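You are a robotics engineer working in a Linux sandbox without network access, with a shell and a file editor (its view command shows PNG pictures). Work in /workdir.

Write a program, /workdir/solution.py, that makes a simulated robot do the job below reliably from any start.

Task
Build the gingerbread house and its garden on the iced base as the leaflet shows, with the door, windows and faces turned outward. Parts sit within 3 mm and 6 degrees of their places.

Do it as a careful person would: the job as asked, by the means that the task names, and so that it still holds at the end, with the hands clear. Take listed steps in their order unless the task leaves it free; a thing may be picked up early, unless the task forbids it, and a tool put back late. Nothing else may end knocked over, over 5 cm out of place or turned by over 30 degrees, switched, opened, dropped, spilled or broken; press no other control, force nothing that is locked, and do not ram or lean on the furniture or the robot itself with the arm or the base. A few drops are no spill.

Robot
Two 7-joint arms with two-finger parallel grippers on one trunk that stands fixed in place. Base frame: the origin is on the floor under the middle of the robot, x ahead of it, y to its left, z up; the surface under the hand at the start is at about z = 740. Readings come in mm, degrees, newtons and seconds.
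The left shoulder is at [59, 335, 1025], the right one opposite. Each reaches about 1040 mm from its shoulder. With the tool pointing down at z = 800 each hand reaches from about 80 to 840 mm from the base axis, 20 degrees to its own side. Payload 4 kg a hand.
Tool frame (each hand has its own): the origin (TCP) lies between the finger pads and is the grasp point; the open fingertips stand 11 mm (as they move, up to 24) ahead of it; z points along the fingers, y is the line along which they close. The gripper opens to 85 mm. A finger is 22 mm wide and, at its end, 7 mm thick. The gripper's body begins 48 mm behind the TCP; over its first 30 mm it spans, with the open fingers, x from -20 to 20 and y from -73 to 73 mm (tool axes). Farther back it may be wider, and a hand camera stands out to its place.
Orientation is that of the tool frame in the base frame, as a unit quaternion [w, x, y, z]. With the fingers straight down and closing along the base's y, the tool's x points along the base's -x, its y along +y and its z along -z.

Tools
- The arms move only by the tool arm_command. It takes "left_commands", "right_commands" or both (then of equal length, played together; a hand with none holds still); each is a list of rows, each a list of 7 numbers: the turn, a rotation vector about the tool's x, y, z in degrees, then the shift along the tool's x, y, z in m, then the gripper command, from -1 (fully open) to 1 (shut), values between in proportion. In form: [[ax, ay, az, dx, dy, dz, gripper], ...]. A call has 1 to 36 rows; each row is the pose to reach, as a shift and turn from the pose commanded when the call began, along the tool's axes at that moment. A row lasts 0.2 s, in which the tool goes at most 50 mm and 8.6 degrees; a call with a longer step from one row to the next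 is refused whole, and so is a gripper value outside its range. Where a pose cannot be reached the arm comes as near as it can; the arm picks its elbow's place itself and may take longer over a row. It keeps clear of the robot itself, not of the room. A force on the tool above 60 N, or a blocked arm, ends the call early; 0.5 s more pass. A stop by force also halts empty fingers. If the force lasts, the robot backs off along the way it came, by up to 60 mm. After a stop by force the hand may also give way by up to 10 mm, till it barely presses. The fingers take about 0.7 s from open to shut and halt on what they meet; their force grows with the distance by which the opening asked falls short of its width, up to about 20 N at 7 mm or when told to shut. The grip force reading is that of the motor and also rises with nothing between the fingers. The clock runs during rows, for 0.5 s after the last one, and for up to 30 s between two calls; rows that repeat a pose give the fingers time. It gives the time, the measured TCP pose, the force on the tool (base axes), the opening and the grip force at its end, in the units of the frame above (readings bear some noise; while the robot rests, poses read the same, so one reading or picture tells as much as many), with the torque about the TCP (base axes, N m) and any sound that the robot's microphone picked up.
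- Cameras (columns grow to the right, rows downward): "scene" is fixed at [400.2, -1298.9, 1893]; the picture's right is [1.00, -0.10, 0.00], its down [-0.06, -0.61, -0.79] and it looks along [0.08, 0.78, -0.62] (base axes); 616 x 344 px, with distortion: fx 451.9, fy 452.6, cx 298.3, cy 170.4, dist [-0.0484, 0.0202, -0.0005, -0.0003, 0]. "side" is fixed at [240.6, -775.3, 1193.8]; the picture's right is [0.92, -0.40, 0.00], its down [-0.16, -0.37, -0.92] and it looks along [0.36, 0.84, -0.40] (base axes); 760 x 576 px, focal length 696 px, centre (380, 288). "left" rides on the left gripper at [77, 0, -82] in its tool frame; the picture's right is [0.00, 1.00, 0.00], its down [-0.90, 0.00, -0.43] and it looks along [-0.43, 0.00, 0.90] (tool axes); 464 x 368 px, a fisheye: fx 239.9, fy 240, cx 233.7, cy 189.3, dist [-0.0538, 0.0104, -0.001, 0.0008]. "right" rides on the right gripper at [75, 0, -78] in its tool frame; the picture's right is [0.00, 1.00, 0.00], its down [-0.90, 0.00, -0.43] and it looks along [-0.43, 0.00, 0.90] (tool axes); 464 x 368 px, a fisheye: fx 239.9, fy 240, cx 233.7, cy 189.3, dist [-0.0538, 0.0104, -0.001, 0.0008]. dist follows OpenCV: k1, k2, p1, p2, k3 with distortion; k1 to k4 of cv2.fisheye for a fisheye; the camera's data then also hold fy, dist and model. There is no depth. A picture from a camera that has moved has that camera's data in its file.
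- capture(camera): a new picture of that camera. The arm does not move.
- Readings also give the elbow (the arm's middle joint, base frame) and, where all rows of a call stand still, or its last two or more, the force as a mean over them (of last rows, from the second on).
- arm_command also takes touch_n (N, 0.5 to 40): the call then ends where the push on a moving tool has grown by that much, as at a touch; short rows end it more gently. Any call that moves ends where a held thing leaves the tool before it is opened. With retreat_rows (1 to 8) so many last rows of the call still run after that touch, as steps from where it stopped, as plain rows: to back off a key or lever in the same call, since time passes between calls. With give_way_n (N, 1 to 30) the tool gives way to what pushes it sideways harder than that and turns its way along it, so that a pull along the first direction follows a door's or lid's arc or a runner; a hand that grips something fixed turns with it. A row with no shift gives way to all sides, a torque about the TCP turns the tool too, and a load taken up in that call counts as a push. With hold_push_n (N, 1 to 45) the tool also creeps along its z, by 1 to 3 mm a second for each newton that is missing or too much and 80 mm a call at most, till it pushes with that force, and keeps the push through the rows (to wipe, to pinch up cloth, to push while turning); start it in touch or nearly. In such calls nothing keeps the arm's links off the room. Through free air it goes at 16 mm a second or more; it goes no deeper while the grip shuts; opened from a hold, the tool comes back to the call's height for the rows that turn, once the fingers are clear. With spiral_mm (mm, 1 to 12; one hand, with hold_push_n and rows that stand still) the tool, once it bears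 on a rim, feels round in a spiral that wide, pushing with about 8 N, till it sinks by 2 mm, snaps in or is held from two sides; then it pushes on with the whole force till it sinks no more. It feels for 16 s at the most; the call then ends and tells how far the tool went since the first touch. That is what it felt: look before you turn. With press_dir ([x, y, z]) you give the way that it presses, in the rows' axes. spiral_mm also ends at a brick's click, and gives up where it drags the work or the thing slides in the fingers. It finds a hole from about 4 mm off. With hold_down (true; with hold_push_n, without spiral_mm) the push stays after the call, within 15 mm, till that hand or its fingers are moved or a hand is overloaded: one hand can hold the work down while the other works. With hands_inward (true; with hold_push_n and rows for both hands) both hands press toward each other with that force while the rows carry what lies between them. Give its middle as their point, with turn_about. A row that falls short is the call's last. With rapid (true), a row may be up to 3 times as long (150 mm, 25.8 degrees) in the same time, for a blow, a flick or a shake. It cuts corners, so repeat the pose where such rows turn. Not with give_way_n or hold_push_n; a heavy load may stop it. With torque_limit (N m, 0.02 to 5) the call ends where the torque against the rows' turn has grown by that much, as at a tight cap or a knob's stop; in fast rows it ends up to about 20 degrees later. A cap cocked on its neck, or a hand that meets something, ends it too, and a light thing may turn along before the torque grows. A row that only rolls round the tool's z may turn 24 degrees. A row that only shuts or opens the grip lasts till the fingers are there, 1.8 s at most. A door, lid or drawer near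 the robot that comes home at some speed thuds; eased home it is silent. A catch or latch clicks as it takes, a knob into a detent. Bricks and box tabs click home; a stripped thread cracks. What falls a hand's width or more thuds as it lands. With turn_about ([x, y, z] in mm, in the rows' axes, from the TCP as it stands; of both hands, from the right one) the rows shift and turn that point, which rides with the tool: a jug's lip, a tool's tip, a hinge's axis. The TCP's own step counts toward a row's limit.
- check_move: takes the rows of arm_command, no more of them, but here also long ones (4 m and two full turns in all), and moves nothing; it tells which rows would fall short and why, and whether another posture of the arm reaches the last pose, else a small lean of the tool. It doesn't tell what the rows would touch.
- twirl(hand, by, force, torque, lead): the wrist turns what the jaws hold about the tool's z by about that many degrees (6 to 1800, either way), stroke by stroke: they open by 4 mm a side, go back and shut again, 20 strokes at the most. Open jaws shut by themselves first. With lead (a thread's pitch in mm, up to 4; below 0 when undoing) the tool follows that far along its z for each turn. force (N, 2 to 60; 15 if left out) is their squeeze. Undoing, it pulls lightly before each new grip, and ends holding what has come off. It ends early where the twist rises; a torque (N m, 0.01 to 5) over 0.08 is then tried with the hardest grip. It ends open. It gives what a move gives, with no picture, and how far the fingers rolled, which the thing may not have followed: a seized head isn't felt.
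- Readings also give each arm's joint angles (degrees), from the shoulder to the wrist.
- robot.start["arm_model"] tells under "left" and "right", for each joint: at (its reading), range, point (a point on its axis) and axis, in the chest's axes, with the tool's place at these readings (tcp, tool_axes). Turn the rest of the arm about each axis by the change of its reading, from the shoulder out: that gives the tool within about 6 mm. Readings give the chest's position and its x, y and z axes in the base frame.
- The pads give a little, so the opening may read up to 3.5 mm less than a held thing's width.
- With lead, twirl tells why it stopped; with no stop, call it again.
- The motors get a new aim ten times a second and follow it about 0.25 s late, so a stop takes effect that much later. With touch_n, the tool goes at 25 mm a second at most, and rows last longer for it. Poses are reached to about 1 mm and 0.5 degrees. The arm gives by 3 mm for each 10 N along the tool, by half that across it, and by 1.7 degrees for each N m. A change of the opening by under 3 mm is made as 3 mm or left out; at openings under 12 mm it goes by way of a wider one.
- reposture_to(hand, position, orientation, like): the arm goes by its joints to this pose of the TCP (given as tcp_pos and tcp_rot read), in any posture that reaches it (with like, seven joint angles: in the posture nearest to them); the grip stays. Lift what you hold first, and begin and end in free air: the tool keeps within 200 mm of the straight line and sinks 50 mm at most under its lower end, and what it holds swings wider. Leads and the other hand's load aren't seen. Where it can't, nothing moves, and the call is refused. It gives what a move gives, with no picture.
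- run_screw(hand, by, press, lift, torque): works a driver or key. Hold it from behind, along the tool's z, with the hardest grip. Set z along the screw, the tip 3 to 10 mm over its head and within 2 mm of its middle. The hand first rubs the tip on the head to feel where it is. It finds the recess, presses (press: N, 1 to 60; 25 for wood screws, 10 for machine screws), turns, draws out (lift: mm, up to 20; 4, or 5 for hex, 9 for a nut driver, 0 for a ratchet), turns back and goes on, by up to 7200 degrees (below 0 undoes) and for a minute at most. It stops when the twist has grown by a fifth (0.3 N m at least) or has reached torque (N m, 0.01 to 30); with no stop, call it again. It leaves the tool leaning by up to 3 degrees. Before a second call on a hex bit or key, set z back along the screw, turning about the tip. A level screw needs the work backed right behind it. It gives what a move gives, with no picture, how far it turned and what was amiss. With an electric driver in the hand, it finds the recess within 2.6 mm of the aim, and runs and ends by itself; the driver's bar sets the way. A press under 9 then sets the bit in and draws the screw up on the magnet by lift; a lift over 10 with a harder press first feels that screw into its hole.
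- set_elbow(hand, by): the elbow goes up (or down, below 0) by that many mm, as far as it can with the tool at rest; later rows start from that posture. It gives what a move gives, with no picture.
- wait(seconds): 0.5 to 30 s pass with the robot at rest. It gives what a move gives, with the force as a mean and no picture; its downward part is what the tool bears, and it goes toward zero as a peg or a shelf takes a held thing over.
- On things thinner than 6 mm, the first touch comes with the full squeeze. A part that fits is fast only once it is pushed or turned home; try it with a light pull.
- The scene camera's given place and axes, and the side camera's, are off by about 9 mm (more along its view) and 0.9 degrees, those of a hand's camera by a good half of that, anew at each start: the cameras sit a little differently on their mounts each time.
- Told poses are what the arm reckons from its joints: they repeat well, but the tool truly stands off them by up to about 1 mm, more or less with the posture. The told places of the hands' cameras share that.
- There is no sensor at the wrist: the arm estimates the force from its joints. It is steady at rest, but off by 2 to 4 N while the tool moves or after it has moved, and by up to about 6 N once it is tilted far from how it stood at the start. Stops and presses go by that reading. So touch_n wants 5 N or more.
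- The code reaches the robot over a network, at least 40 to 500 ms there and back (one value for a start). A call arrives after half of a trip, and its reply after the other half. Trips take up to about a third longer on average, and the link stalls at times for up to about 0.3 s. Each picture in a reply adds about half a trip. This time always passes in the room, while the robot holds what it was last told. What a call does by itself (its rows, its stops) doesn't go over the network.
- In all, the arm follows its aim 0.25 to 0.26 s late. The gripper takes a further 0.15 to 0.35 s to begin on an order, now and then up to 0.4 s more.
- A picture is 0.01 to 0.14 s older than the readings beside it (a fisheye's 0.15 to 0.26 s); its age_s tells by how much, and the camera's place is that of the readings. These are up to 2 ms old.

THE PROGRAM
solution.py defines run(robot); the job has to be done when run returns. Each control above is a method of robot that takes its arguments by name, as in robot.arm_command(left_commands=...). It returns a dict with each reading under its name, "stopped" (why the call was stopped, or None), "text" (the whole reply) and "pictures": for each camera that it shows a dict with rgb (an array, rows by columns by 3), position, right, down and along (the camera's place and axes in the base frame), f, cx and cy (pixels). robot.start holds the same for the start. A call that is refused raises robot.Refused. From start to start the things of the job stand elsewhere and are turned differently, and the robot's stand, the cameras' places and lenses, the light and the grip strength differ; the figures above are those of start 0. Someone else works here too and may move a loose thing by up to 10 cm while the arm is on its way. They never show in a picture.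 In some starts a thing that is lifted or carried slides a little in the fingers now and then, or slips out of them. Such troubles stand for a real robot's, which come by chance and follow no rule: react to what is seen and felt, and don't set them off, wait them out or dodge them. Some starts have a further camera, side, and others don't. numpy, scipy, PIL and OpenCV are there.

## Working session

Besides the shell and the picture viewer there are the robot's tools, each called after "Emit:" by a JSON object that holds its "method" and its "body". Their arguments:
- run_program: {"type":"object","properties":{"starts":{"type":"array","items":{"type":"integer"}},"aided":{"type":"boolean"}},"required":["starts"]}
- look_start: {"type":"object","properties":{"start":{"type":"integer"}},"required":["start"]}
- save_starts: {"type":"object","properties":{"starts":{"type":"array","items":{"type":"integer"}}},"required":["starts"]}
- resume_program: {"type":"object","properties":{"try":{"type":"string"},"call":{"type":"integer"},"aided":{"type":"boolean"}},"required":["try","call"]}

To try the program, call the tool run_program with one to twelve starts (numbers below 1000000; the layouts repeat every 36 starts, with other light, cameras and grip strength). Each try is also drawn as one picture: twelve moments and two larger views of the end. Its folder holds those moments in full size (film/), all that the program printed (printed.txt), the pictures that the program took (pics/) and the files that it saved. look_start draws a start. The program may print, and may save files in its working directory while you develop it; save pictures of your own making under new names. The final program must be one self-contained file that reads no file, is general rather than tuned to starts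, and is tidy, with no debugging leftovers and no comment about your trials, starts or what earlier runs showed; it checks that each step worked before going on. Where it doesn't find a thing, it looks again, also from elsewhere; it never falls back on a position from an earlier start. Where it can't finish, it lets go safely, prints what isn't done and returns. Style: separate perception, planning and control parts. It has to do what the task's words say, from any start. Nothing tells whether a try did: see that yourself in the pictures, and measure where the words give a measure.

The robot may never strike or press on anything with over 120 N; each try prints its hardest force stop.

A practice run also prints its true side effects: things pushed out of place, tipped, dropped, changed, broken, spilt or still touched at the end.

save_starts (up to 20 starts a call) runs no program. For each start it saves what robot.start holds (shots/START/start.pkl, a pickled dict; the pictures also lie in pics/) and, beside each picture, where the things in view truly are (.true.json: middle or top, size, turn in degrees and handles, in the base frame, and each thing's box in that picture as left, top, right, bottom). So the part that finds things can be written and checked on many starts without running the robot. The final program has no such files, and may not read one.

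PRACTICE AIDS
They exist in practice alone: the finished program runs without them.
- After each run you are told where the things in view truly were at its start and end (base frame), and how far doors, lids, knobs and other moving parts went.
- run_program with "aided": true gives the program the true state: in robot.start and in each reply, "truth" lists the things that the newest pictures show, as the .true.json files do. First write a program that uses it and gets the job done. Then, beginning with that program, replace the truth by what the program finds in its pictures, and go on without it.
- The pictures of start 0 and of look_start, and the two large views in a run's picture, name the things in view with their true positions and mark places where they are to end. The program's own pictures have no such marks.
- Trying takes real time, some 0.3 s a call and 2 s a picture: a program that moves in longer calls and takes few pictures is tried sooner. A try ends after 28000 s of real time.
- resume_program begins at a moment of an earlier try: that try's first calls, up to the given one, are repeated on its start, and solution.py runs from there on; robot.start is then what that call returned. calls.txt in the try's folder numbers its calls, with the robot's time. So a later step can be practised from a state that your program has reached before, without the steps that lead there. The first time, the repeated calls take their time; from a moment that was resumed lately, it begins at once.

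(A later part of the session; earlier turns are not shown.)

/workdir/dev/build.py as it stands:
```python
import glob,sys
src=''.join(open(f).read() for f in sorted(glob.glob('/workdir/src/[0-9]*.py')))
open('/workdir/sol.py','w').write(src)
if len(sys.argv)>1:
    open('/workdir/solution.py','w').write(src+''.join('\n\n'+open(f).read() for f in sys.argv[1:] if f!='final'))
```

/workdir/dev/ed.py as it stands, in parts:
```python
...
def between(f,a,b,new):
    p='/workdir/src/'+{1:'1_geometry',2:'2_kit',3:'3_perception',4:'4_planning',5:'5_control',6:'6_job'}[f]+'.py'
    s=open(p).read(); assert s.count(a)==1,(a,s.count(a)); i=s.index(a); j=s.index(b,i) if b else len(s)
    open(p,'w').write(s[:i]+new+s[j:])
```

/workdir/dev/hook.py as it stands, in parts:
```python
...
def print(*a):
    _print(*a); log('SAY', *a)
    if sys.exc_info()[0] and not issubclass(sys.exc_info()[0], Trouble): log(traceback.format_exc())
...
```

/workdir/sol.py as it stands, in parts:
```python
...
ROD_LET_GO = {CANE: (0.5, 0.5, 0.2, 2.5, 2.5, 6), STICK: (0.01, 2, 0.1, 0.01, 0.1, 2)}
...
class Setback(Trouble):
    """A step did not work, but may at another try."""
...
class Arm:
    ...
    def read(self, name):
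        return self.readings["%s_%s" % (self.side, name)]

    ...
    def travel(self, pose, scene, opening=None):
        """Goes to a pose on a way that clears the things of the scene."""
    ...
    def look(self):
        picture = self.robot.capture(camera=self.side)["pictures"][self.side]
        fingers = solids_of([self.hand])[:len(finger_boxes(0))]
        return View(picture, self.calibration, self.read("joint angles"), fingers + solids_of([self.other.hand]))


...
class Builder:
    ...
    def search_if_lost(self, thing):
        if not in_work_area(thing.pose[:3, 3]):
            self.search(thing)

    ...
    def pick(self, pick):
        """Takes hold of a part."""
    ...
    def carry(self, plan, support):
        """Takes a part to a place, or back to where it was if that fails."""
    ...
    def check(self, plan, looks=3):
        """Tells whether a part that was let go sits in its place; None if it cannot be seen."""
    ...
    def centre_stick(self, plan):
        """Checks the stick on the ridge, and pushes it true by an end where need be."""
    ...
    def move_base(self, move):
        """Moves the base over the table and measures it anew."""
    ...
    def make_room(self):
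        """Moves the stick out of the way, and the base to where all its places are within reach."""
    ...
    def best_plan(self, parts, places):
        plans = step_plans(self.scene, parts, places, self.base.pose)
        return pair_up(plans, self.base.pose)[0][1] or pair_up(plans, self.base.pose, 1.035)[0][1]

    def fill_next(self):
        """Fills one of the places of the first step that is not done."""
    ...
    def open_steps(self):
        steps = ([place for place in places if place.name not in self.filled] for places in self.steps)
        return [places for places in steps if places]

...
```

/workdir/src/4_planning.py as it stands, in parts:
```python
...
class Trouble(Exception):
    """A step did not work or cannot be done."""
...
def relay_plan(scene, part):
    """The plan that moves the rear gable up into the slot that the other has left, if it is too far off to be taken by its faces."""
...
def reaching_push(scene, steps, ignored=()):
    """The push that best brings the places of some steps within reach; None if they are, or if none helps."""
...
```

```bash
cd /workdir && cat src/2_kit.py && cat dev/hook.py dev/m_all.py
```

```text
# =====================================================================================
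# The kit and the gripper
# =====================================================================================

TABLE_Z = 740.0
BASE_SIZE, RACK_SIZE, ROOF_SIZE = (300.0, 220.0, 16.0), (200.0, 190.0, 18.0), (104.0, 160.0, 7.0)
LEAFLET_FOOT = (380.0, 50.0, 0.0)
STICK_LENGTH, STICK_RADIUS = 150.0, 5.0
TAB_DEPTH = 12.0
APEX, PITCH = 121.6, 40.0
HOOK = (10.0, 0.0, 50.0)    # the centre of a cane's bend
STANDING = frame(rx=90)     # a standing cookie: x across, z up, its iced face toward -y


def tab(half):
    return [(half - 1.5, -TAB_DEPTH), (half, 1.5 - TAB_DEPTH), (half, 0)]


def on_slope(down, out):
    c, s = direction(PITCH)[:2]
    return down * c + out * s, APEX - down * s + out * c


def cookie(half_outline, icing=Features(), colour=BROWN):
    plate = Prism(mirrored(half_outline), -3.5, 3.5, colour, STANDING)
    return Model([plate], plate.features(3.0, ANY & ~colour & ~RED) + icing.moved(STANDING))


def piping(lines, height):
    return sum((marks(line, height, LINE, PALE, BROWN) for line in lines), Features())


def slab(size, colour):
    """A board with rounded corners and its origin in the middle of its top."""
    x, y, radius = size[0] / 2 - 5, size[1] / 2 - 5, 5
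    return Prism(mirrored(arc(x, -y, radius, -90, 0, 3) + arc(x, y, radius, 0, 90, 3)), -size[2], 0, colour)


def rod(start, end, radius, colour):
    axis = unit(np.subtract(end, start))
    side = unit(np.cross([0.3, 1.0, 0.1], axis))
    place = make_pose(np.c_[side, np.cross(axis, side), axis], start)
    return Prism(circle(0, 0, radius, 12), 0, norm(np.subtract(end, start)), colour, place)


def make_base():
    """The base, and a model of its slots alone."""
    slots = [(HOUSE_X, y, 63.4) for y in GABLE_Y] + [(x, y, 31.2) for x, y in GARDEN_SLOTS.values()]
    outlines = [rectangle(x, y, length, 10.3) for x, y, length in slots]
    outlines += [circle(x, CANE_Y, 5.55, 12) for x in CANE_X]
    cake, icing = slab(BASE_SIZE, BROWN), Prism(rectangle(0, 0, BASE_SIZE[0] - 20, BASE_SIZE[1] - 20), -1, 0.05, WHITE)
    mouths = [Prism(rectangle(x, y, length + 3, 13), 0, 0.1, BROWN) for x, y, length in slots]
    rim, edges = cake.features(7.0, PALE), sum((marks(o, 0, EDGE, BROWN, PALE, True, 3.5) for o in outlines), Features())
    return Model([cake, icing] + mouths, edges + rim[rim.vectors[:, 0, 2] < -1]), Model([icing], edges)


def make_leaflet():
    """It leans back toward +y. The origin is the middle of the strip of table under its foot."""
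    width, depth = LEAFLET_FOOT[:2]
    sheet = Prism(rectangle(0, 150, width, 300), -0.2, 0, WHITE, frame(y=-depth / 2, rx=58.5))
    foot = marks([(-width / 2, 110), (-width / 2, 0), (width / 2, 0), (width / 2, 110)], 0, EDGE, PALE, GREY, spacing=5.0)
    return Model([sheet], foot.moved(sheet.place))


def make_rack():
    board = slab(RACK_SIZE, TAN)
    return Model([board], board.features(7.0, PALE))


def make_roof():
    """Origin under the knob; x runs from the ridge to the eave and y along the ridge."""
    plate = Prism(rectangle(0, 0, *ROOF_SIZE[:2]), 0, 7, BROWN)
    knob = Prism(circle(0, 0, 9.6), 7, 24, RED)
    rows = {-46: range(-7, 8, 2), -26: (-2, 0, 2), -6: (-7, -5, -3, 3, 5, 7), 16.5: range(-6, 7, 2), 38: range(-7, 8, 2)}
    scallops = [arc(x, 9.5 * k, 9.5, -60, 60, 4) for x, places in rows.items() for k in places]
    holes = [marks(rectangle(-21, y, 20.2, 9.2), 7, EDGE, PALE, BROWN, True) for y in (-50, 50)]
    features = plate.features(6.0, PALE | TAN) + knob.features(6.0, BROWN, False) + piping(scallops, 7.6)
    return Model([plate, knob], sum(holes, features))


def make_cane():
    """Origin where the stem enters its hole; the hook points along x. Only the hook's stripes are always alike."""
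    rounded_tip = (0, 2 - TAB_DEPTH)
    path = [(x, 0, z) for x, z in [rounded_tip, (0, HOOK[2])] + arc(HOOK[0], HOOK[2], 10.7, 160, -20, 10)]
    colours = [RED | PALE] + [RED, RED, PALE, PALE] * 3
    rods, features = [rod(a, b, 3.9, colour) for a, b, colour in zip(path, path[1:], colours)], Features()
    for piece in rods[1:]:
        features += piece.features(1.5, ~RED if piece.colour == RED else BROWN | TAN, False)
    for k, angle in enumerate(range(140, 0, -40)):
        joint = frame(*HOOK, ry=-angle) @ frame(10.7)
        features += Features([(3.9 * d, np.cross(UP, d), UP * (-1) ** (k + 1), d, d) for d in map(direction, range(0, 360, 15))],
                             [(EDGE, RED, PALE | DARK)] * 24).moved(joint)
    return Model(rods, features)


def make_stick():
    """Origin in its middle; it lies along x."""
    body = rod((-STICK_LENGTH / 2, 0, 0), (STICK_LENGTH / 2, 0, 0), STICK_RADIUS, RED | PALE)
    return Model([body], body.features(4.0, BROWN))


# Where the parts go, in the frame of the base, whose garden lies toward -y
HOUSE_X, GABLE_Y = -30.0, (-15.0, 85.0)
CANE_X, CANE_Y = (-58.0, -14.0), -80.0
GARDEN_SLOTS = {"gingerbread man": (40.0, -72.0), "snowman": (105.0, -35.0), "forked tree": (105.0, 50.0),
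                "left fence": (-108.0, -92.0), "right fence": (108.0, -92.0)}

GABLE_OUTLINE = (tab(30) + [(66, 0), (66, 66.2), (55.7, 74.8), (54.35, 72), (54.35, 36), (45.65, 36), (45.65, 72),
                            (44.2, 76), (44.2, 84.5)]
                 + [on_slope(*p) for p in ((40, 0), (40, 9), (38, 12), (24, 12), (22, 9), (22, 0), (0, 0))])
TREE_SIDE = [(33, 0), (33, 13), (17.5, 35), (26, 35), (13.5, 57), (20.5, 57)]
WINDOW_BARS = [line for s in (-1, 1) for k in (-1, 0, 1)
               for line in ([(21 * s + 12 * k, 22), (21 * s + 12 * k, 46)], [(11 * s, 34 + 14 * k), (31 * s, 34 + 14 * k)])]
FENCE_BARS = [[(x, 4), (x, 26)] for x in (-25.5, -8.5, 8.5, 25.5)] + [[(-29, z), (29, z)] for z in (9.5, 19.5)]

BASE, SLOTS = make_base()
LEAFLET = make_leaflet()
RACK = make_rack()
ROOF = make_roof()
CANE = make_cane()
STICK = make_stick()
DOOR_GABLE = cookie(GABLE_OUTLINE, marks([(15, 7)] + arc(0, 35.5, 15, 0, 180, 9) + [(-15, 7)], 4, EDGE, RED, ANY & ~RED))
WINDOW_GABLE = cookie(GABLE_OUTLINE)
WALL = cookie([(43.7, 0), (45.65, 3), (45.65, 38), (54.35, 38), (54.35, 3), (56.3, 0), (68, 0), (68, 74)],
              piping(WINDOW_BARS, 4))
FENCE = cookie(tab(14) + [(34, 0), (34, 25.5), (25.5, 35), (17, 25.5), (8.5, 35), (0, 25.5)], piping(FENCE_BARS, 4))
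MAN = cookie(tab(14) + [(17.3, 6), (16, 11), (10.7, 19.5), (10.7, 34)] + arc(19, 40, 6, -90, 90, 5)
             + arc(0, 57, 12, -66, 90, 7))
SNOWMAN = cookie(tab(14) + arc(0, 17, 20, -45, 66, 7) + arc(0, 46, 13, -45, 90, 6),
                 marks(arc(0, 17, 18.3, -45, 225, 16), 3.8, EDGE, PALE, BROWN | TAN))
FORKED_TREE = cookie(tab(14) + TREE_SIDE + [(10.5, 76), (5.8, 76), (4.35, 73), (4.35, 40)], colour=BROWN | GREEN)
POINTED_TREE = cookie([(0, 42), (4.35, 42), (4.35, 3), (5.8, 0)] + TREE_SIDE + [(0, 96)], colour=BROWN | GREEN)

# What stands in each rack: name, model and pose in the rack's frame, whose front lies toward -y
RACK_CONTENTS = {
    "wall rack": [("window gable", WINDOW_GABLE, frame(-12.5, 72)), ("door gable", DOOR_GABLE, frame(-12.5, 24)),
                  ("rear wall", WALL, frame(-12.5, -24, -TAB_DEPTH)), ("front wall", WALL, frame(-12.5, -72, -TAB_DEPTH))],
    "garden rack": [("forked tree", FORKED_TREE, frame(-52, 65)), ("pointed tree", POINTED_TREE, frame(52, 65, -TAB_DEPTH)),
                    ("gingerbread man", MAN, frame(-70, 0)), ("snowman", SNOWMAN, frame(4, 0)),
                    ("first fence", FENCE, frame(-52, -65)), ("second fence", FENCE, frame(52, -65)),
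                    ("front cane", CANE, frame(72.6, -20, ry=5.5)), ("rear cane", CANE, frame(72.6, 20, ry=5.5))]}


def on_table(model, pose):
    """The pose in which a thing rests level on the table there."""
    return frame(*pose[:2, 3], TABLE_Z - model.bounds[0, 2], rz=heading(pose))


CAMERA = np.array([76.0, 0.0, -80.0])       # in the tool frame


def fingertip(opening):
    """How far the fingertips stand ahead of the TCP."""
    return math.sqrt(57.0 ** 2 - (opening / 2 - 5) ** 2) - 32.6


def finger_boxes(opening):
    """Boxes (lowest and highest corner, in the tool frame) around the fingers and their links."""
    h, t = opening / 2, fingertip(opening)
    finger = [(11, h, h + 7.5, t - 38, t), (11, h, h + 14, t - 43, t - 6), (14, h, min(h + 33, 74), t - 54, t - 42),
              (17, min(h, 15), min(h + 46, 74), t - 70, t - 54)]
    boxes = [((-x, a, z0), (x, b, z1)) for x, y0, y1, z0, z1 in finger for a, b in ((y0, y1), (-y1, -y0))]
    span = 66 + opening / 10
    return np.array(boxes + [((-20, -span, -88), (20, span, -46))])


def hand_boxes(opening):
    """The fingers, the gripper's body, the cameras and the wrist."""
    rest = [((-57, -45, -190), (39, 45, -78)), ((39, -18, -125), (101, 18, -79)),
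            ((39, -48, -190), (86, 48, -120)), ((-48, -48, -360), (48, 48, -190))]
    return np.r_[finger_boxes(opening), rest]


@functools.cache
def hand_model(opening):
    return Model([Prism(rectangle(*(a + b)[:2] / 2, *(b - a)[:2]), a[2], b[2], DARK) for a, b in hand_boxes(opening)], Features())


import pickle, sys, traceback, time, os
np.set_printoptions(precision=2, suppress=True, linewidth=200)
_log = open('log.txt', 'a')
def log(*a): _log.write(' '.join(map(str, a)) + '\n'); _log.flush()
class _Robot:
    def __init__(s, r, n=0): s.r = r; s.start = r.start; s.Refused = r.Refused; s.n = n; s.truth = {}; s.npic = 0; s.t = r.start.get('time_s', 0)
    def __getattr__(s, name):
        f = getattr(s.r, name)
        def call(**kw):
            s.n += 1
            rep = f(**kw)
            s.t = rep.get('time_s', s.t)
            if name == 'capture': s.pic = rep['pictures'][kw['camera']]; s.truth = rep.get('truth', [])
            txt = rep.get('text', '')
            snd = [l for l in txt.split('\n') if 'sound' in l.lower() or 'crash' in l or 'thud' in l]
            if rep.get('stopped') or snd: log('   !! call', s.n, name, rep.get('stopped'), snd)
            if rep.get('stopped'): log('      text:', txt[:700].replace('\n', ' | '))
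            return rep
        return call
G = {}
def _state(b):
    return dict(things={t.name: (t.local.copy(), getattr(t.parent, 'name', None) or getattr(t.parent, 'side', None)) for t in b.scene},
                arms={s: (a.calibration.values.copy(), a.calibration.table_colour, a.aim, a.asked, a.load and a.load.name) for s, a in b.arms.items()},
                filled=dict(b.filled), readings={k: v for k, v in b.arms['left'].readings.items() if k not in ('pictures', 'truth')}, n=G['r'].n)
def _restore(b, st):
    for n, (l, p) in st['things'].items():
        b.scene[n].local = l; b.scene[n].parent = b.arms.get(p) or b.scene.things.get(p)
    for s, (v, c, aim, asked, load) in st['arms'].items():
        a = b.arms[s]; a.calibration.values = v; a.calibration.table_colour = c; a.aim = aim; a.asked = asked; a.load = b.scene.things.get(load)
    b.filled = dict(st['filled'])
def _wrap(cls, name, before=None, after=None):
    f = getattr(cls, name) if isinstance(cls, type) else cls[name]
    def g(*a, **k):
        if before: before(*a, **k)
        r = f(*a, **k)
        if after: after(r, *a, **k)
        return r
    if isinstance(cls, type): setattr(cls, name, g)
    else: cls[name] = g
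def _after_look(v, arm):
    r = G['r']; r.npic += 1; v.tag = 'v%03d' % r.n
    pickle.dump((r.pic, arm.side, _state(G['b']), r.truth), open(v.tag + '.pkl', 'wb'))
    log('  look', v.tag, arm.side, 't', r.t)
_wrap(Arm, 'look', after=_after_look)
def _after_fit(f, scene, views, thing, sigma, radii, about=None, start=None, members=None):
    if sys._getframe(2).f_code.co_name in ('measure', 'sight', 'confirm') or (members and sigma is STEADY):
        log('    fit', thing.name, len(views), f.step, '%d/%d' % (f.hits, f.count))
_wrap(Scene, 'fit', after=_after_fit)
def _after_follow(r, arm, poses, stride=42.0, **o):
    e = to_step(inverse(poses[-1]) @ arm.pose)
    log('  move', G['r'].n, arm.side, poses[-1][:3, 3], 'err', e, 'F', arm.read('ft_force'), 'w', arm.opening, arm.read('finger_force'), 'j', np.round(arm.read('joint angles')).astype(int), 'tw %.0f' % arm.twist, 't', G['r'].t, r or '')
_wrap(Arm, 'follow', after=_after_follow)
_wrap(Arm, 'grip', after=lambda r, arm, w: log('  grip', G['r'].n, arm.side, w, arm.opening, arm.read('finger_force')))
_wrap(globals(), 'calibrate', after=lambda r, views, scene, level: log('  cal', level, np.array(r), scene['base'].pose[:3, 3], round(heading(scene['base'].pose), 2), round(slant(scene['base'].pose), 2), *['\n     %s' % a.calibration.values for a in G['b'].arms.values()]))
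_wrap(globals(), 'locate', after=lambda r, scene, views, t: log('  locate', t.name, r, t.pose[:3, 3], round(heading(t.pose), 1), round(slant(t.pose), 1), _true(t) if t.model is ROOF else ''))
_wrap(globals(), 'find_stick', after=lambda r, scene, views: log('  stick', None if r is None else (r[:3, 3], round(heading(r), 1), round(slant(r), 1))))
_wrap(globals(), 'find_trapped_stick', after=lambda r, scene, views: log('  trapped', None if r is None else (r[:3, 3], round(heading(r), 1)), [(t['centre'], t['yaw']) for t in G['r'].truth if 'stick' in t['name']]))
_wrap(Arm, 'reset_posture', before=lambda a: G.update(j0=(G['r'].n, list(a.read('joint angles')))), after=lambda r, a: G['r'].n > G['j0'][0] and log('  reposture', a.side, G['j0'], a.read('joint angles'), a.told[:3, 3]))
_wrap(Builder, 'spin', before=lambda b, c, angle: log('SPIN', c.name, round(angle, 1)))
def _true(part, pose=None):
    tr = G['r'].truth; pose = part.pose if pose is None else pose
    if not tr: return ''
    B = [t for t in tr if 'iced' in t['name']]
    if B: G['bo'] = (np.array(B[0]['centre']) - apply(G['b'].base.pose, BASE.middle)) * (1, 1, 0)
    c = apply(pose, part.model.middle); t = min(tr, key=lambda t: norm(np.array(t['centre']) - c))
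    return 'true %s %s dyaw %.1f tilt %s' % (t['name'][-8:], pose[:3, :3].T @ (np.array(t['centre']) - c - G.get('bo', 0)), (t['yaw'] - heading(pose) + 45) % 90 - 45, t['tilt'])
_wrap(globals(), "measure", after=lambda r, scene, view, part, *a, **k: log('    measured', r, part.name, _true(part)))
_wrap(globals(), 'measure_edge_on', before=lambda scene, view, part, *a: G.update(p0=part.pose), after=lambda r, scene, view, part, *a: log('    slid', to_step(inverse(G['p0']) @ part.pose)[:3], _true(part)))
_wrap(globals(), "measure_stem", before=lambda scene, view, part: G.update(p0=part.pose), after=lambda r, scene, view, part: log("    stem", to_step(inverse(G["p0"]) @ part.pose), _true(part)))
def _before_pick(b, p):
    pickle.dump(_state(b), open('s%03d.pkl' % G['r'].n, 'wb'))
    log('PICK', p.part.name, p.side, 'call', G['r'].n, 'cost %.1f' % p.cost, 'lean', p.lean, 'hold', to_step(p.hold.tool @ FINGERS_DOWN), 'cpu %.0f' % time.process_time())
_wrap(Builder, 'pick', before=_before_pick)
def _after_check(r, b, plan, looks=3):
    part = plan.pick.part; goal = b.base.pose @ plan.goal
    log('  DONE', plan.place.name, r, 'est', G.pop('est', ''), _true(part, goal))
_wrap(Place, 'accepts', after=lambda r, pl, goal, pose: G.update(est=to_step(inverse(goal) @ pose).round(1)))
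_wrap(globals(), 'end_push', after=lambda r, *a: log('NUDGE', r[0], to_step(r[1] @ FINGERS_DOWN), r[2]))
_wrap(Builder, 'put', before=lambda b, plan, parent: (log('PUT', plan.place.name, 'call', G['r'].n)))
_wrap(Builder, 'check', after=_after_check)
def _mark(what):
    def f(b, *a):
        pickle.dump(_state(b), open('s%03d.pkl' % G['r'].n, 'wb')); log(what, 'call', G['r'].n, *[({k: to_step(t @ FINGERS_DOWN).round() for k, t in x.tools.items()}, x.shift.round()) for x in a if isinstance(x, Move)])
    return f
_wrap(Builder, 'move_base', before=_mark('PUSH'))
_wrap(Arm, 'heave', after=lambda r, arm, shift: log('  heaved', G['r'].n, [(a.pose[:3, 3], a.read('ft_force')) for a in (arm, arm.other)]))
_print = print
def print(*a):
    _print(*a); log('SAY', *a)
    if sys.exc_info()[0] and not issubclass(sys.exc_info()[0], Trouble): log(traceback.format_exc())
def begin(robot, state=None):
    st = pickle.load(open(state, 'rb')) if state else None
    G['r'] = r = _Robot(robot, st['n'] if st else 0)
    if st: r.start = {**st['readings'], **robot.start}
    G['b'] = b = Builder(r)
    if st: _restore(b, st)
    return b
def run(robot):
    t0 = time.time()
    try: main(robot)
    except Exception: log(traceback.format_exc()); _print(traceback.format_exc()[-150:])
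    log('END sim', G['r'].t, 'pics', G['r'].npic, 'cpu %.0f' % time.process_time())
    pickle.dump(_state(G['b']), open('end.pkl', 'wb'))
def old_slots(b):
    b.base.local = b.base.local @ frame(1.4)
    for t in b.scene:
        if t.parent is b.base: t.local = frame(-1.4) @ t.local
    b.filled = {k: (n, frame(-1.4) @ g) for k, (n, g) in b.filled.items()}
    for rack, contents in RACK_CONTENTS.items():
        for n, m, p in contents:
            if m is CANE and b.scene[n].parent is b.scene[rack]: b.scene[n].local = p
def dropping(b, shares, model=None):
    go = Arm.go
    def g(arm, way):
        if arm.load and arm.load.model is (model or ROOF) and shares and len(way) > 8:
            s = shares.pop(0)
            if s:
                go(arm, way[:int(len(way) * s)]); log('DROP at', arm.load.pose[:3, 3], round(slant(arm.load.pose))); arm.grip(34)
        go(arm, way)
    Arm.go = g
def until(b, name):
    k = [i for i, s in enumerate(b.steps) if name in s[0].name][0]; b.steps = b.steps[:k + 1]
def main(robot):
    begin(robot).build()
```

```bash
cd /workdir && cp -r src src_bak_ctx14 && cat > dev/ed38.py <<'E'
from dev.ed import sub, between
sub(5, '''            if self.read("finger_force") > hold.firm and self.opening > hold.width - 4:''',
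 '''            if self.read("finger_force") > hold.firm * (1.0 if attempt < 4 else 0.7) and self.opening > hold.width - 4:''')
sub(6, '''            arm.travel(pose, self.scene, 85.0)
            view = arm.look()
            seen = register''', '''            with contextlib.suppress(Trouble):
                arm.travel(pose, self.scene, 85.0)
            view = arm.look()
            seen = register''')
between(6, '    def fill_next(self):', '    def open_steps(self):', '''    def fill_next(self):
        """Fills one of the places of the first step that is not done."""
        places, used = self.open_steps()[0], self.filled.values()
        parts = [thing for thing in self.scene if thing.model is places[0].model and thing.name not in used]
        parts, places = self.misplaced or (parts, places)
        self.search_if_lost(parts[0])
        if relay := relay_plan(self.scene, parts[0]):
            self.carry(relay, parts[0].parent)
        plan = self.best_plan(parts, places)
        if plan is None:
            if self.misplaced and parts[0].parent is self.base:
                return self.tick_off(parts[0], places[0], False)
            if parts[0] is self.stick:
                self.make_room()
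            elif push := reaching_push(self.scene, self.open_steps()):
                self.move_base(push)
            raise Setback("the %s is out of reach" % places[0].name)
        part, place = plan.pick.part, plan.place
        self.carry(plan, self.base)
        verdict = self.centre_stick(plan) if part is self.stick else self.check(plan)
        if verdict is False and part is not self.stick and not self.misplaced:
            self.misplaced = [part], [place]
            raise Setback("the %s does not sit in its place" % place.name)
        if verdict is None and part.model not in ROD_LET_GO:
            raise Trouble("the %s is not seen in its place" % place.name)
        self.tick_off(part, place, verdict)

    def tick_off(self, part, place, confirmed):
        if not confirmed:
            print("The %s could not be confirmed in its place." % place.name)
        self.filled[place.name], self.misplaced = part.name, None

''')
E
python -m dev.ed38 && python dev/build.py dev/hook.py dev/m_all.py && python -c "import solution" && sed -n 285,330p src/4_planning.py
```

```text
def leaflet_steps():
    """The places on the base in the order of the leaflet; those in one list take parts that are alike."""
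    house = frame(HOUSE_X, np.mean(GABLE_Y))
    slot = {name: frame(*centre) for name, centre in GARDEN_SLOTS.items()}
    x, z = on_slope(ROOF_SIZE[0] / 2 + 0.5, 0)
    ridge = house @ frame(z=APEX + STICK_RADIUS + 0.2)
    sides = (("right", 0), ("left", 180))
    return [[Place("door gable", DOOR_GABLE, [frame(HOUSE_X, GABLE_Y[0])])],
            [Place("window gable", WINDOW_GABLE, [frame(HOUSE_X, GABLE_Y[1], rz=180)])],
            [Place(name + " wall", WALL, [house @ frame(rz=turn) @ frame(50, rz=90)], 80, 40) for name, turn in sides],
            [Place(name + " roof", ROOF, [house @ frame(rz=turn) @ frame(x, 0, z, ry=PITCH)], 14, 12, 0.5) for name, turn in sides],
            *([Place(name, model, [slot[name]], aside=-10)]
              for name, model in (("gingerbread man", MAN), ("snowman", SNOWMAN), ("forked tree", FORKED_TREE))),
            [Place("peppermint stick", STICK, [ridge @ frame(rz=turn) for turn in (-90, 90)], 10, 3, 2.3, (2, 6, 6))],
            [Place(name + " fence", FENCE, [slot[name + " fence"]], aside=10) for name, _ in sides],
            [Place("pointed tree", POINTED_TREE, [slot["forked tree"] @ frame(rz=turn) for turn in (-90, 90)], 76, 40)],
            [Place(name + " cane", CANE, [frame(x, CANE_Y, rz=turn)], 9, 9, 1.0, (4, 9, 3.5))
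             for (name, turn), x in zip(sides, CANE_X[::-1])]]


def strain_cost(side, tools, limit=1.0):
    """The cost of reaching each of some groups of tool poses; infinite beyond the limit."""
    worst = strain(side, tools).max(-1)
    return np.where(worst > limit, np.inf, 6 * np.maximum(worst - 0.6, 0) ** 2 + 100 * np.maximum(worst - 0.95, 0))


def crowding_cost(tools, opening, cloud):
    free = min(clearance(hand_boxes(opening), tool, cloud) for tool in tools)
    return max(10 - free, 0) / 5 if free > 0.5 else np.inf


class Pick:
    """The cheapest way for one hand to take a part in one hold. A cane may first be given a spin in its hole."""

    def __init__(self, side, part, hold, cloud, spin=0):
        self.side, self.part, self.hold, self.spin, self.cost = side, part, hold, spin, np.inf
        tools = np.array([[self.tool(lean, rise) for rise in (0, TAB_DEPTH + 3)] for lean in hold.leans])
        costs = hold.cost + 0.25 * np.abs(hold.leans) + abs(spin) / 90 + strain_cost(side, tools)
        for k in np.argsort(costs):
            if costs[k] < self.cost:
                cost = costs[k] + crowding_cost(tools[k], self.opening(hold.leans[k]), cloud)
                if cost < self.cost:
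                    self.cost, self.lean, self.twist = cost, hold.leans[k], twist(side, tools[k, 0])

    def tool(self, lean, rise=0.0):
        start = along_line(*self.part.pose[:3, [3, 0]].T) if len(self.hold.leans) > 1 else spun(self.part.pose, self.spin)
```

Emit:
{"method": "run_program", "body": {"starts": [136,137,138,139,140,141,142,143], "aided": true}}

```text
start 136: the program ran to its end; ended at 966 s after 380 calls; force stops 0; side effects: none; picture: runs/071_start136/film.png
truly, at the start (base frame, mm): iced gingerbread base middle [613.0, -79.0, 748.0], turned 5.0 degrees; gingerbread wall middle [657.0, 215.0, 783.0], turned -94.0 degrees; gingerbread wall middle [705.0, 212.0, 783.0], turned -94.0 degrees; gingerbread door gable middle [753.0, 209.0, 813.0], turned -94.0 degrees; gingerbread window gable middle [801.0, 206.0, 813.0], turned -94.0 degrees; gingerbread fence middle [682.0, -303.0, 770.0], turned -90.0 degrees; gingerbread fence middle [682.0, -407.0, 770.0], turned -90.0 degrees; gingerbread man middle [747.0, -285.0, 787.0], turned -90.0 degrees; snowman cookie middle [747.0, -360.0, 781.0], turned -90.0 degrees; forked tree cookie middle [812.0, -303.0, 790.0], turned -90.0 degrees; pointed tree cookie middle [812.0, -407.0, 794.0], turned -90.0 degrees; gingerbread roof middle [478.0, 190.0, 753.0], turned 147.0 degrees; candy cane middle [727.0, -440.0, 784.0], turned -90.0 degrees; gingerbread roof middle [545.0, -412.0, 753.0], turned -26.0 degrees; candy cane middle [767.0, -439.0, 784.0], turned -90.0 degrees; peppermint stick middle [708.0, -204.0, 745.0], turned -89.0 degrees
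truly, at the end (base frame, mm): iced gingerbread base middle [489.0, -57.0, 748.0], turned 5.0 degrees; gingerbread wall middle [407.0, -29.0, 793.0], turned -85.0 degrees; gingerbread wall middle [507.0, -20.0, 793.0], turned 95.0 degrees; gingerbread door gable middle [461.0, -74.0, 811.0], turned 5.0 degrees; gingerbread window gable middle [452.0, 25.0, 811.0], turned -175.0 degrees; gingerbread fence middle [605.0, -139.0, 768.0], turned 5.0 degrees; gingerbread fence middle [390.0, -157.0, 768.0], turned 5.0 degrees; gingerbread man middle [535.0, -125.0, 785.0], turned 5.0 degrees; snowman cookie middle [597.0, -82.0, 779.0], turned 5.0 degrees; forked tree cookie middle [590.0, 2.0, 788.0], turned 5.0 degrees; pointed tree cookie middle [590.0, 2.0, 804.0], turned -85.0 degrees; gingerbread roof middle [408.0, -28.0, 854.0], turned -175.0 degrees; candy cane middle [426.0, -142.0, 782.0], turned -175.0 degrees; gingerbread roof middle [506.0, -21.0, 854.0], turned 5.0 degrees; candy cane middle [495.0, -137.0, 782.0], turned 5.0 degrees; peppermint stick middle [457.0, -24.0, 884.0], turned 5.0 degrees

start 137: the program ran to its end; ended at 762 s after 337 calls; force stops 0; side effects: none; picture: runs/071_start137/film.png
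truly, at the start (base frame, mm): iced gingerbread base middle [563.0, 38.0, 748.0], turned -20.0 degrees; gingerbread wall middle [576.0, 344.0, 783.0], turned -75.0 degrees; gingerbread wall middle [622.0, 356.0, 783.0], turned -75.0 degrees; gingerbread door gable middle [669.0, 369.0, 813.0], turned -75.0 degrees; gingerbread window gable middle [715.0, 381.0, 813.0], turned -75.0 degrees; gingerbread fence middle [589.0, -268.0, 770.0], turned -70.0 degrees; gingerbread fence middle [625.0, -366.0, 770.0], turned -70.0 degrees; gingerbread man middle [644.0, -229.0, 787.0], turned -70.0 degrees; snowman cookie middle [670.0, -299.0, 781.0], turned -70.0 degrees; forked tree cookie middle [711.0, -223.0, 790.0], turned -70.0 degrees; pointed tree cookie middle [747.0, -321.0, 794.0], turned -70.0 degrees; gingerbread roof middle [457.0, 434.0, 753.0], turned 3.0 degrees; candy cane middle [678.0, -381.0, 784.0], turned -70.0 degrees; gingerbread roof middle [421.0, -257.0, 753.0], turned -46.0 degrees; candy cane middle [716.0, -367.0, 784.0], turned -70.0 degrees; peppermint stick middle [528.0, 98.0, 761.0], turned -85.0 degrees
truly, at the end (base frame, mm): iced gingerbread base middle [563.0, 38.0, 748.0], turned -20.0 degrees; gingerbread wall middle [594.0, 64.0, 793.0], turned 70.0 degrees; gingerbread wall middle [500.0, 99.0, 793.0], turned -110.0 degrees; gingerbread door gable middle [530.0, 34.0, 811.0], turned -20.0 degrees; gingerbread window gable middle [565.0, 128.0, 811.0], turned 160.0 degrees; gingerbread fence middle [633.0, -86.0, 768.0], turned -19.0 degrees; gingerbread fence middle [431.0, -12.0, 768.0], turned -20.0 degrees; gingerbread man middle [576.0, -44.0, 785.0], turned -19.0 degrees; snowman cookie middle [650.0, -31.0, 779.0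], turned -19.0 degrees; forked tree cookie middle [679.0, 49.0, 788.0], turned -20.0 degrees; pointed tree cookie middle [678.0, 50.0, 804.0], turned 71.0 degrees; gingerbread roof middle [593.0, 64.0, 854.0], turned -20.0 degrees; candy cane middle [469.0, -14.0, 782.0], turned 160.0 degrees; gingerbread roof middle [501.0, 98.0, 854.0], turned 160.0 degrees; candy cane middle [535.0, -35.0, 782.0], turned -21.0 degrees; peppermint stick middle [547.0, 80.0, 884.0], turned -20.0 degrees

start 138: the program ran to its end; ended at 767 s after 332 calls; force stops 0; side effects: none; picture: runs/071_start138/film.png
truly, at the start (base frame, mm): iced gingerbread base middle [593.0, 35.0, 748.0], turned 4.0 degrees; gingerbread wall middle [606.0, 400.0, 783.0], turned -93.0 degrees; gingerbread wall middle [654.0, 398.0, 783.0], turned -93.0 degrees; gingerbread door gable middle [702.0, 395.0, 813.0], turned -93.0 degrees; gingerbread window gable middle [749.0, 392.0, 813.0], turned -93.0 degrees; gingerbread fence middle [677.0, -180.0, 770.0], turned -92.0 degrees; gingerbread fence middle [674.0, -284.0, 770.0], turned -92.0 degrees; gingerbread man middle [743.0, -164.0, 787.0], turned -92.0 degrees; snowman cookie middle [741.0, -239.0, 781.0], turned -92.0 degrees; forked tree cookie middle [807.0, -184.0, 790.0], turned -92.0 degrees; pointed tree cookie middle [804.0, -288.0, 794.0], turned -92.0 degrees; gingerbread roof middle [390.0, 278.0, 753.0], turned 173.0 degrees; candy cane middle [718.0, -318.0, 784.0], turned -92.0 degrees; gingerbread roof middle [456.0, -235.0, 753.0], turned -118.0 degrees; candy cane middle [758.0, -319.0, 784.0], turned -92.0 degrees; peppermint stick middle [528.0, 216.0, 745.0], turned -165.0 degrees
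truly, at the end (base frame, mm): iced gingerbread base middle [593.0, 35.0, 748.0], turned 4.0 degrees; gingerbread wall middle [512.0, 65.0, 793.0], turned -86.0 degrees; gingerbread wall middle [611.0, 72.0, 793.0], turned 94.0 degrees; gingerbread door gable middle [565.0, 19.0, 811.0], turned 4.0 degrees; gingerbread window gable middle [558.0, 118.0, 811.0], turned -176.0 degrees; gingerbread fence middle [491.0, -63.0, 768.0], turned 4.0 degrees; gingerbread fence middle [707.0, -50.0, 768.0], turned 4.0 degrees; gingerbread man middle [638.0, -34.0, 785.0], turned 4.0 degrees; snowman cookie middle [701.0, 7.0, 779.0], turned 3.0 degrees; forked tree cookie middle [695.0, 92.0, 788.0], turned 4.0 degrees; pointed tree cookie middle [696.0, 93.0, 804.0], turned -86.0 degrees; gingerbread roof middle [512.0, 66.0, 854.0], turned -176.0 degrees; candy cane middle [597.0, -44.0, 782.0], turned 4.0 degrees; gingerbread roof middle [610.0, 72.0, 854.0], turned 4.0 degrees; candy cane middle [528.0, -49.0, 782.0], turned -176.0 degrees; peppermint stick middle [561.0, 68.0, 884.0], turned -176.0 degrees

start 139: the program ran to its end; ended at 596 s after 226 calls; force stops 0; side effects: gb roof0 broken; picture: runs/071_start139/film.png
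truly, at the start (base frame, mm): iced gingerbread base middle [571.0, -6.0, 748.0], turned 151.0 degrees; gingerbread wall middle [654.0, 332.0, 783.0], turned -91.0 degrees; gingerbread wall middle [701.0, 331.0, 783.0], turned -91.0 degrees; gingerbread door gable middle [749.0, 330.0, 813.0], turned -91.0 degrees; gingerbread window gable middle [797.0, 329.0, 813.0], turned -91.0 degrees; gingerbread fence middle [665.0, -283.0, 770.0], turned -95.0 degrees; gingerbread fence middle [655.0, -387.0, 770.0], turned -95.0 degrees; gingerbread man middle [731.0, -271.0, 787.0], turned -95.0 degrees; snowman cookie middle [724.0, -346.0, 781.0], turned -95.0 degrees; forked tree cookie middle [794.0, -295.0, 790.0], turned -95.0 degrees; pointed tree cookie middle [785.0, -399.0, 794.0], turned -95.0 degrees; gingerbread roof middle [425.0, 283.0, 753.0], turned -146.0 degrees; candy cane middle [697.0, -423.0, 784.0], turned -95.0 degrees; gingerbread roof middle [458.0, -308.0, 753.0], turned 101.0 degrees; candy cane middle [737.0, -427.0, 784.0], turned -95.0 degrees; peppermint stick middle [535.0, 33.0, 761.0], turned 71.0 degrees
truly, at the end (base frame, mm): iced gingerbread base middle [532.0, 0.0, 748.0], turned 151.0 degrees; gingerbread wall middle [498.0, -21.0, 793.0], turned -119.0 degrees; gingerbread wall middle [585.0, -70.0, 793.0], turned 61.0 degrees; gingerbread door gable middle [565.0, -2.0, 811.0], turned 151.0 degrees; gingerbread window gable middle [517.0, -89.0, 811.0], turned -29.0 degrees; gingerbread fence middle [665.0, -283.0, 770.0], turned -95.0 degrees; gingerbread fence middle [655.0, -387.0, 770.0], turned -95.0 degrees; gingerbread man middle [731.0, -271.0, 787.0], turned -95.0 degrees; snowman cookie middle [724.0, -346.0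, 781.0], turned -95.0 degrees; forked tree cookie middle [794.0, -295.0, 790.0], turned -95.0 degrees; pointed tree cookie middle [785.0, -399.0, 794.0], turned -95.0 degrees; gingerbread roof middle [-7956.0, 14797.0, -59987.0], turned -114.0 degrees; candy cane middle [697.0, -423.0, 784.0], turned -95.0 degrees; gingerbread roof middle [498.0, -22.0, 854.0], turned 151.0 degrees; candy cane middle [737.0, -427.0, 784.0], turned -95.0 degrees; peppermint stick middle [565.0, 320.0, 745.0], turned 0.0 degrees
Setback: the left arm falls short.
Setback: the second roof was not in its place.
Stopped: the left roof is not seen in its place. Not done: left roof, gingerbread man, snowman, forked tree, peppermint stick, right fence, left fence, pointed tree, right cane, left cane.

start 140: the program ran to its end; ended at 809 s after 359 calls; force stops 0; side effects: none; picture: runs/071_start140/film.png
truly, at the start (base frame, mm): iced gingerbread base middle [567.0, 43.0, 748.0], turned -11.0 degrees; gingerbread wall middle [647.0, 392.0, 783.0], turned -98.0 degrees; gingerbread wall middle [695.0, 385.0, 783.0], turned -98.0 degrees; gingerbread door gable middle [742.0, 379.0, 813.0], turned -98.0 degrees; gingerbread window gable middle [790.0, 373.0, 813.0], turned -98.0 degrees; gingerbread fence middle [632.0, -260.0, 770.0], turned -80.0 degrees; gingerbread fence middle [651.0, -362.0, 770.0], turned -80.0 degrees; gingerbread man middle [693.0, -231.0, 787.0], turned -80.0 degrees; snowman cookie middle [706.0, -304.0, 781.0], turned -80.0 degrees; forked tree cookie middle [760.0, -237.0, 790.0], turned -80.0 degrees; pointed tree cookie middle [779.0, -339.0, 794.0], turned -80.0 degrees; gingerbread roof middle [412.0, 379.0, 753.0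], turned 59.0 degrees; candy cane middle [701.0, -386.0, 784.0], turned -80.0 degrees; gingerbread roof middle [418.0, -178.0, 753.0], turned -86.0 degrees; candy cane middle [740.0, -379.0, 784.0], turned -80.0 degrees; peppermint stick middle [597.0, 128.0, 761.0], turned 6.0 degrees
truly, at the end (base frame, mm): iced gingerbread base middle [567.0, 43.0, 748.0], turned -11.0 degrees; gingerbread wall middle [496.0, 93.0, 793.0], turned -101.0 degrees; gingerbread wall middle [593.0, 74.0, 793.0], turned 79.0 degrees; gingerbread door gable middle [535.0, 34.0, 811.0], turned -11.0 degrees; gingerbread window gable middle [554.0, 132.0, 811.0], turned 169.0 degrees; gingerbread fence middle [655.0, -68.0, 768.0], turned -11.0 degrees; gingerbread fence middle [443.0, -26.0, 768.0], turned -11.0 degrees; gingerbread man middle [592.0, -36.0, 785.0], turned -11.0 degrees; snowman cookie middle [663.0, -12.0, 779.0], turned -11.0 degrees; forked tree cookie middle [680.0, 71.0, 788.0], turned -11.0 degrees; pointed tree cookie middle [681.0, 70.0, 804.0], turned 79.0 degrees; gingerbread roof middle [593.0, 73.0, 854.0], turned -11.0 degrees; candy cane middle [550.0, -36.0, 782.0], turned -11.0 degrees; gingerbread roof middle [496.0, 93.0, 854.0], turned 169.0 degrees; candy cane middle [482.0, -22.0, 782.0], turned 168.0 degrees; peppermint stick middle [545.0, 83.0, 884.0], turned -11.0 degrees
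Setback: the hand missed the peppermint stick.
Setback: the peppermint stick was not in its place.

start 141: the program ran to its end; ended at 769 s after 328 calls; force stops 0; side effects: gb fence0 broken; picture: runs/071_start141/film.png
truly, at the start (base frame, mm): iced gingerbread base middle [552.0, 47.0, 748.0], turned -176.0 degrees; gingerbread wall middle [629.0, 375.0, 783.0], turned -86.0 degrees; gingerbread wall middle [677.0, 378.0, 783.0], turned -86.0 degrees; gingerbread door gable middle [724.0, 382.0, 813.0], turned -86.0 degrees; gingerbread window gable middle [772.0, 386.0, 813.0], turned -86.0 degrees; gingerbread fence middle [622.0, -206.0, 770.0], turned -92.0 degrees; gingerbread fence middle [617.0, -310.0, 770.0], turned -92.0 degrees; gingerbread man middle [687.0, -191.0, 787.0], turned -92.0 degrees; snowman cookie middle [684.0, -266.0, 781.0], turned -92.0 degrees; forked tree cookie middle [751.0, -211.0, 790.0], turned -92.0 degrees; pointed tree cookie middle [747.0, -315.0, 794.0], turned -92.0 degrees; gingerbread roof middle [493.0, 372.0, 753.0], turned 17.0 degrees; candy cane middle [661.0, -344.0, 784.0], turned -92.0 degrees; gingerbread roof middle [410.0, -190.0, 753.0], turned -149.0 degrees; candy cane middle [701.0, -346.0, 784.0], turned -92.0 degrees; peppermint stick middle [561.0, 22.0, 761.0], turned 80.0 degrees
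truly, at the end (base frame, mm): iced gingerbread base middle [552.0, 47.0, 748.0], turned -176.0 degrees; gingerbread wall middle [535.0, 10.0, 793.0], turned -85.0 degrees; gingerbread wall middle [635.0, 17.0, 793.0], turned 94.0 degrees; gingerbread door gable middle [581.0, 64.0, 811.0], turned -176.0 degrees; gingerbread window gable middle [589.0, -36.0, 811.0], turned 4.0 degrees; gingerbread fence middle [-7954.0, 8847.0, -59988.0], turned -92.0 degrees; gingerbread fence middle [437.0, 131.0, 768.0], turned -176.0 degrees; gingerbread man middle [507.0, 115.0, 785.0], turned -175.0 degrees; snowman cookie middle [445.0, 73.0, 779.0], turned -176.0 degrees; forked tree cookie middle [452.0, -12.0, 788.0], turned -175.0 degrees; pointed tree cookie middle [747.0, -315.0, 794.0], turned -92.0 degrees; gingerbread roof middle [634.0, 18.0, 854.0], turned 4.0 degrees; candy cane middle [661.0, -345.0, 783.0], turned -92.0 degrees; gingerbread roof middle [536.0, 10.0, 854.0], turned -176.0 degrees; candy cane middle [701.0, -347.0, 783.0], turned -92.0 degrees; peppermint stick middle [585.0, 15.0, 884.0], turned -176.0 degrees
Setback: the left fence does not sit in its place.
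Setback: the first fence was not in its place.
Setback: the first fence was not in its place.
Setback: the first fence was not in its place.
Setback: the first fence was not in its place.
Setback: the first fence was not in its place.
Stopped: the first fence was not in its place. Not done: left fence, pointed tree, right cane, left cane.

start 142: the program ran to its end; ended at 468 s after 168 calls; force stops 0; side effects: none; picture: runs/071_start142/film.png
truly, at the start (base frame, mm): iced gingerbread base middle [450.0, 48.0, 748.0], turned 13.0 degrees; gingerbread wall middle [607.0, 362.0, 783.0], turned -105.0 degrees; gingerbread wall middle [653.0, 350.0, 783.0], turned -105.0 degrees; gingerbread door gable middle [699.0, 337.0, 813.0], turned -105.0 degrees; gingerbread window gable middle [746.0, 324.0, 813.0], turned -105.0 degrees; gingerbread fence middle [648.0, -235.0, 770.0], turned -94.0 degrees; gingerbread fence middle [640.0, -339.0, 770.0], turned -94.0 degrees; gingerbread man middle [714.0, -222.0, 787.0], turned -94.0 degrees; snowman cookie middle [709.0, -297.0, 781.0], turned -94.0 degrees; forked tree cookie middle [778.0, -245.0, 790.0], turned -94.0 degrees; pointed tree cookie middle [770.0, -348.0, 794.0], turned -94.0 degrees; gingerbread roof middle [408.0, 343.0, 753.0], turned -120.0 degrees; candy cane middle [683.0, -374.0, 784.0], turned -94.0 degrees; gingerbread roof middle [483.0, -253.0, 753.0], turned 66.0 degrees; candy cane middle [723.0, -377.0, 784.0], turned -94.0 degrees; peppermint stick middle [614.0, -46.0, 745.0], turned 132.0 degrees
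truly, at the end (base frame, mm): iced gingerbread base middle [450.0, 48.0, 748.0], turned 13.0 degrees; gingerbread wall middle [364.0, 64.0, 793.0], turned -77.0 degrees; gingerbread wall middle [461.0, 87.0, 793.0], turned 103.0 degrees; gingerbread door gable middle [424.0, 27.0, 811.0], turned 13.0 degrees; gingerbread window gable middle [402.0, 124.0, 811.0], turned -167.0 degrees; gingerbread fence middle [648.0, -235.0, 770.0], turned -94.0 degrees; gingerbread fence middle [640.0, -339.0, 770.0], turned -94.0 degrees; gingerbread man middle [714.0, -222.0, 787.0], turned -94.0 degrees; snowman cookie middle [709.0, -297.0, 781.0], turned -94.0 degrees; forked tree cookie middle [778.0, -245.0, 790.0], turned -94.0 degrees; pointed tree cookie middle [770.0, -348.0, 794.0], turned -94.0 degrees; gingerbread roof middle [365.0, 65.0, 854.0], turned -167.0 degrees; candy cane middle [683.0, -374.0, 784.0], turned -94.0 degrees; gingerbread roof middle [522.0, 102.0, 800.0], turned 13.0 degrees; candy cane middle [723.0, -377.0, 784.0], turned -94.0 degrees; peppermint stick middle [716.0, 81.0, 745.0], turned 0.0 degrees
Setback: the first roof slipped out of the hand.
Setback: the right roof is out of reach.
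Setback: the right roof is out of reach.
Setback: the right roof is out of reach.
Setback: the right roof is out of reach.
Setback: the right roof is out of reach.
Setback: the right roof is out of reach.
Stopped: the right roof is out of reach. Not done: right roof, gingerbread man, snowman, forked tree, peppermint stick, right fence, left fence, pointed tree, right cane, left cane.

start 143: the program ran to its end; ended at 906 s after 380 calls; force stops 0; side effects: none; picture: runs/071_start143/film.png
truly, at the start (base frame, mm): iced gingerbread base middle [536.0, 31.0, 748.0], turned 176.0 degrees; gingerbread wall middle [601.0, 322.0, 783.0], turned -82.0 degrees; gingerbread wall middle [649.0, 328.0, 783.0], turned -82.0 degrees; gingerbread door gable middle [696.0, 335.0, 813.0], turned -82.0 degrees; gingerbread window gable middle [744.0, 342.0, 813.0], turned -82.0 degrees; gingerbread fence middle [657.0, -250.0, 770.0], turned -85.0 degrees; gingerbread fence middle [667.0, -353.0, 770.0], turned -85.0 degrees; gingerbread man middle [720.0, -226.0, 787.0], turned -85.0 degrees; snowman cookie middle [727.0, -300.0, 781.0], turned -85.0 degrees; forked tree cookie middle [786.0, -237.0, 790.0], turned -85.0 degrees; pointed tree cookie middle [796.0, -341.0, 794.0], turned -85.0 degrees; gingerbread roof middle [432.0, 273.0, 753.0], turned 157.0 degrees; candy cane middle [715.0, -381.0, 784.0], turned -85.0 degrees; gingerbread roof middle [536.0, -307.0, 753.0], turned -12.0 degrees; candy cane middle [755.0, -378.0, 784.0], turned -85.0 degrees; peppermint stick middle [633.0, 49.0, 761.0], turned 106.0 degrees
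truly, at the end (base frame, mm): iced gingerbread base middle [498.0, 20.0, 748.0], turned 176.0 degrees; gingerbread wall middle [476.0, -14.0, 793.0], turned -93.0 degrees; gingerbread wall middle [577.0, -20.0, 793.0], turned 86.0 degrees; gingerbread door gable middle [530.0, 33.0, 811.0], turned 176.0 degrees; gingerbread window gable middle [523.0, -67.0, 811.0], turned -4.0 degrees; gingerbread fence middle [396.0, 119.0, 768.0], turned 176.0 degrees; gingerbread fence middle [612.0, 105.0, 768.0], turned 176.0 degrees; gingerbread man middle [463.0, 94.0, 785.0], turned 176.0 degrees; snowman cookie middle [396.0, 61.0, 779.0], turned 176.0 degrees; forked tree cookie middle [391.0, -24.0, 788.0], turned 176.0 degrees; pointed tree cookie middle [391.0, -23.0, 804.0], turned -94.0 degrees; gingerbread roof middle [575.0, -20.0, 854.0], turned -4.0 degrees; candy cane middle [505.0, 99.0, 782.0], turned 177.0 degrees; gingerbread roof middle [477.0, -15.0, 854.0], turned 176.0 degrees; candy cane middle [574.0, 94.0, 782.0], turned -3.0 degrees; peppermint stick middle [526.0, -17.0, 884.0], turned -4.0 degrees
```

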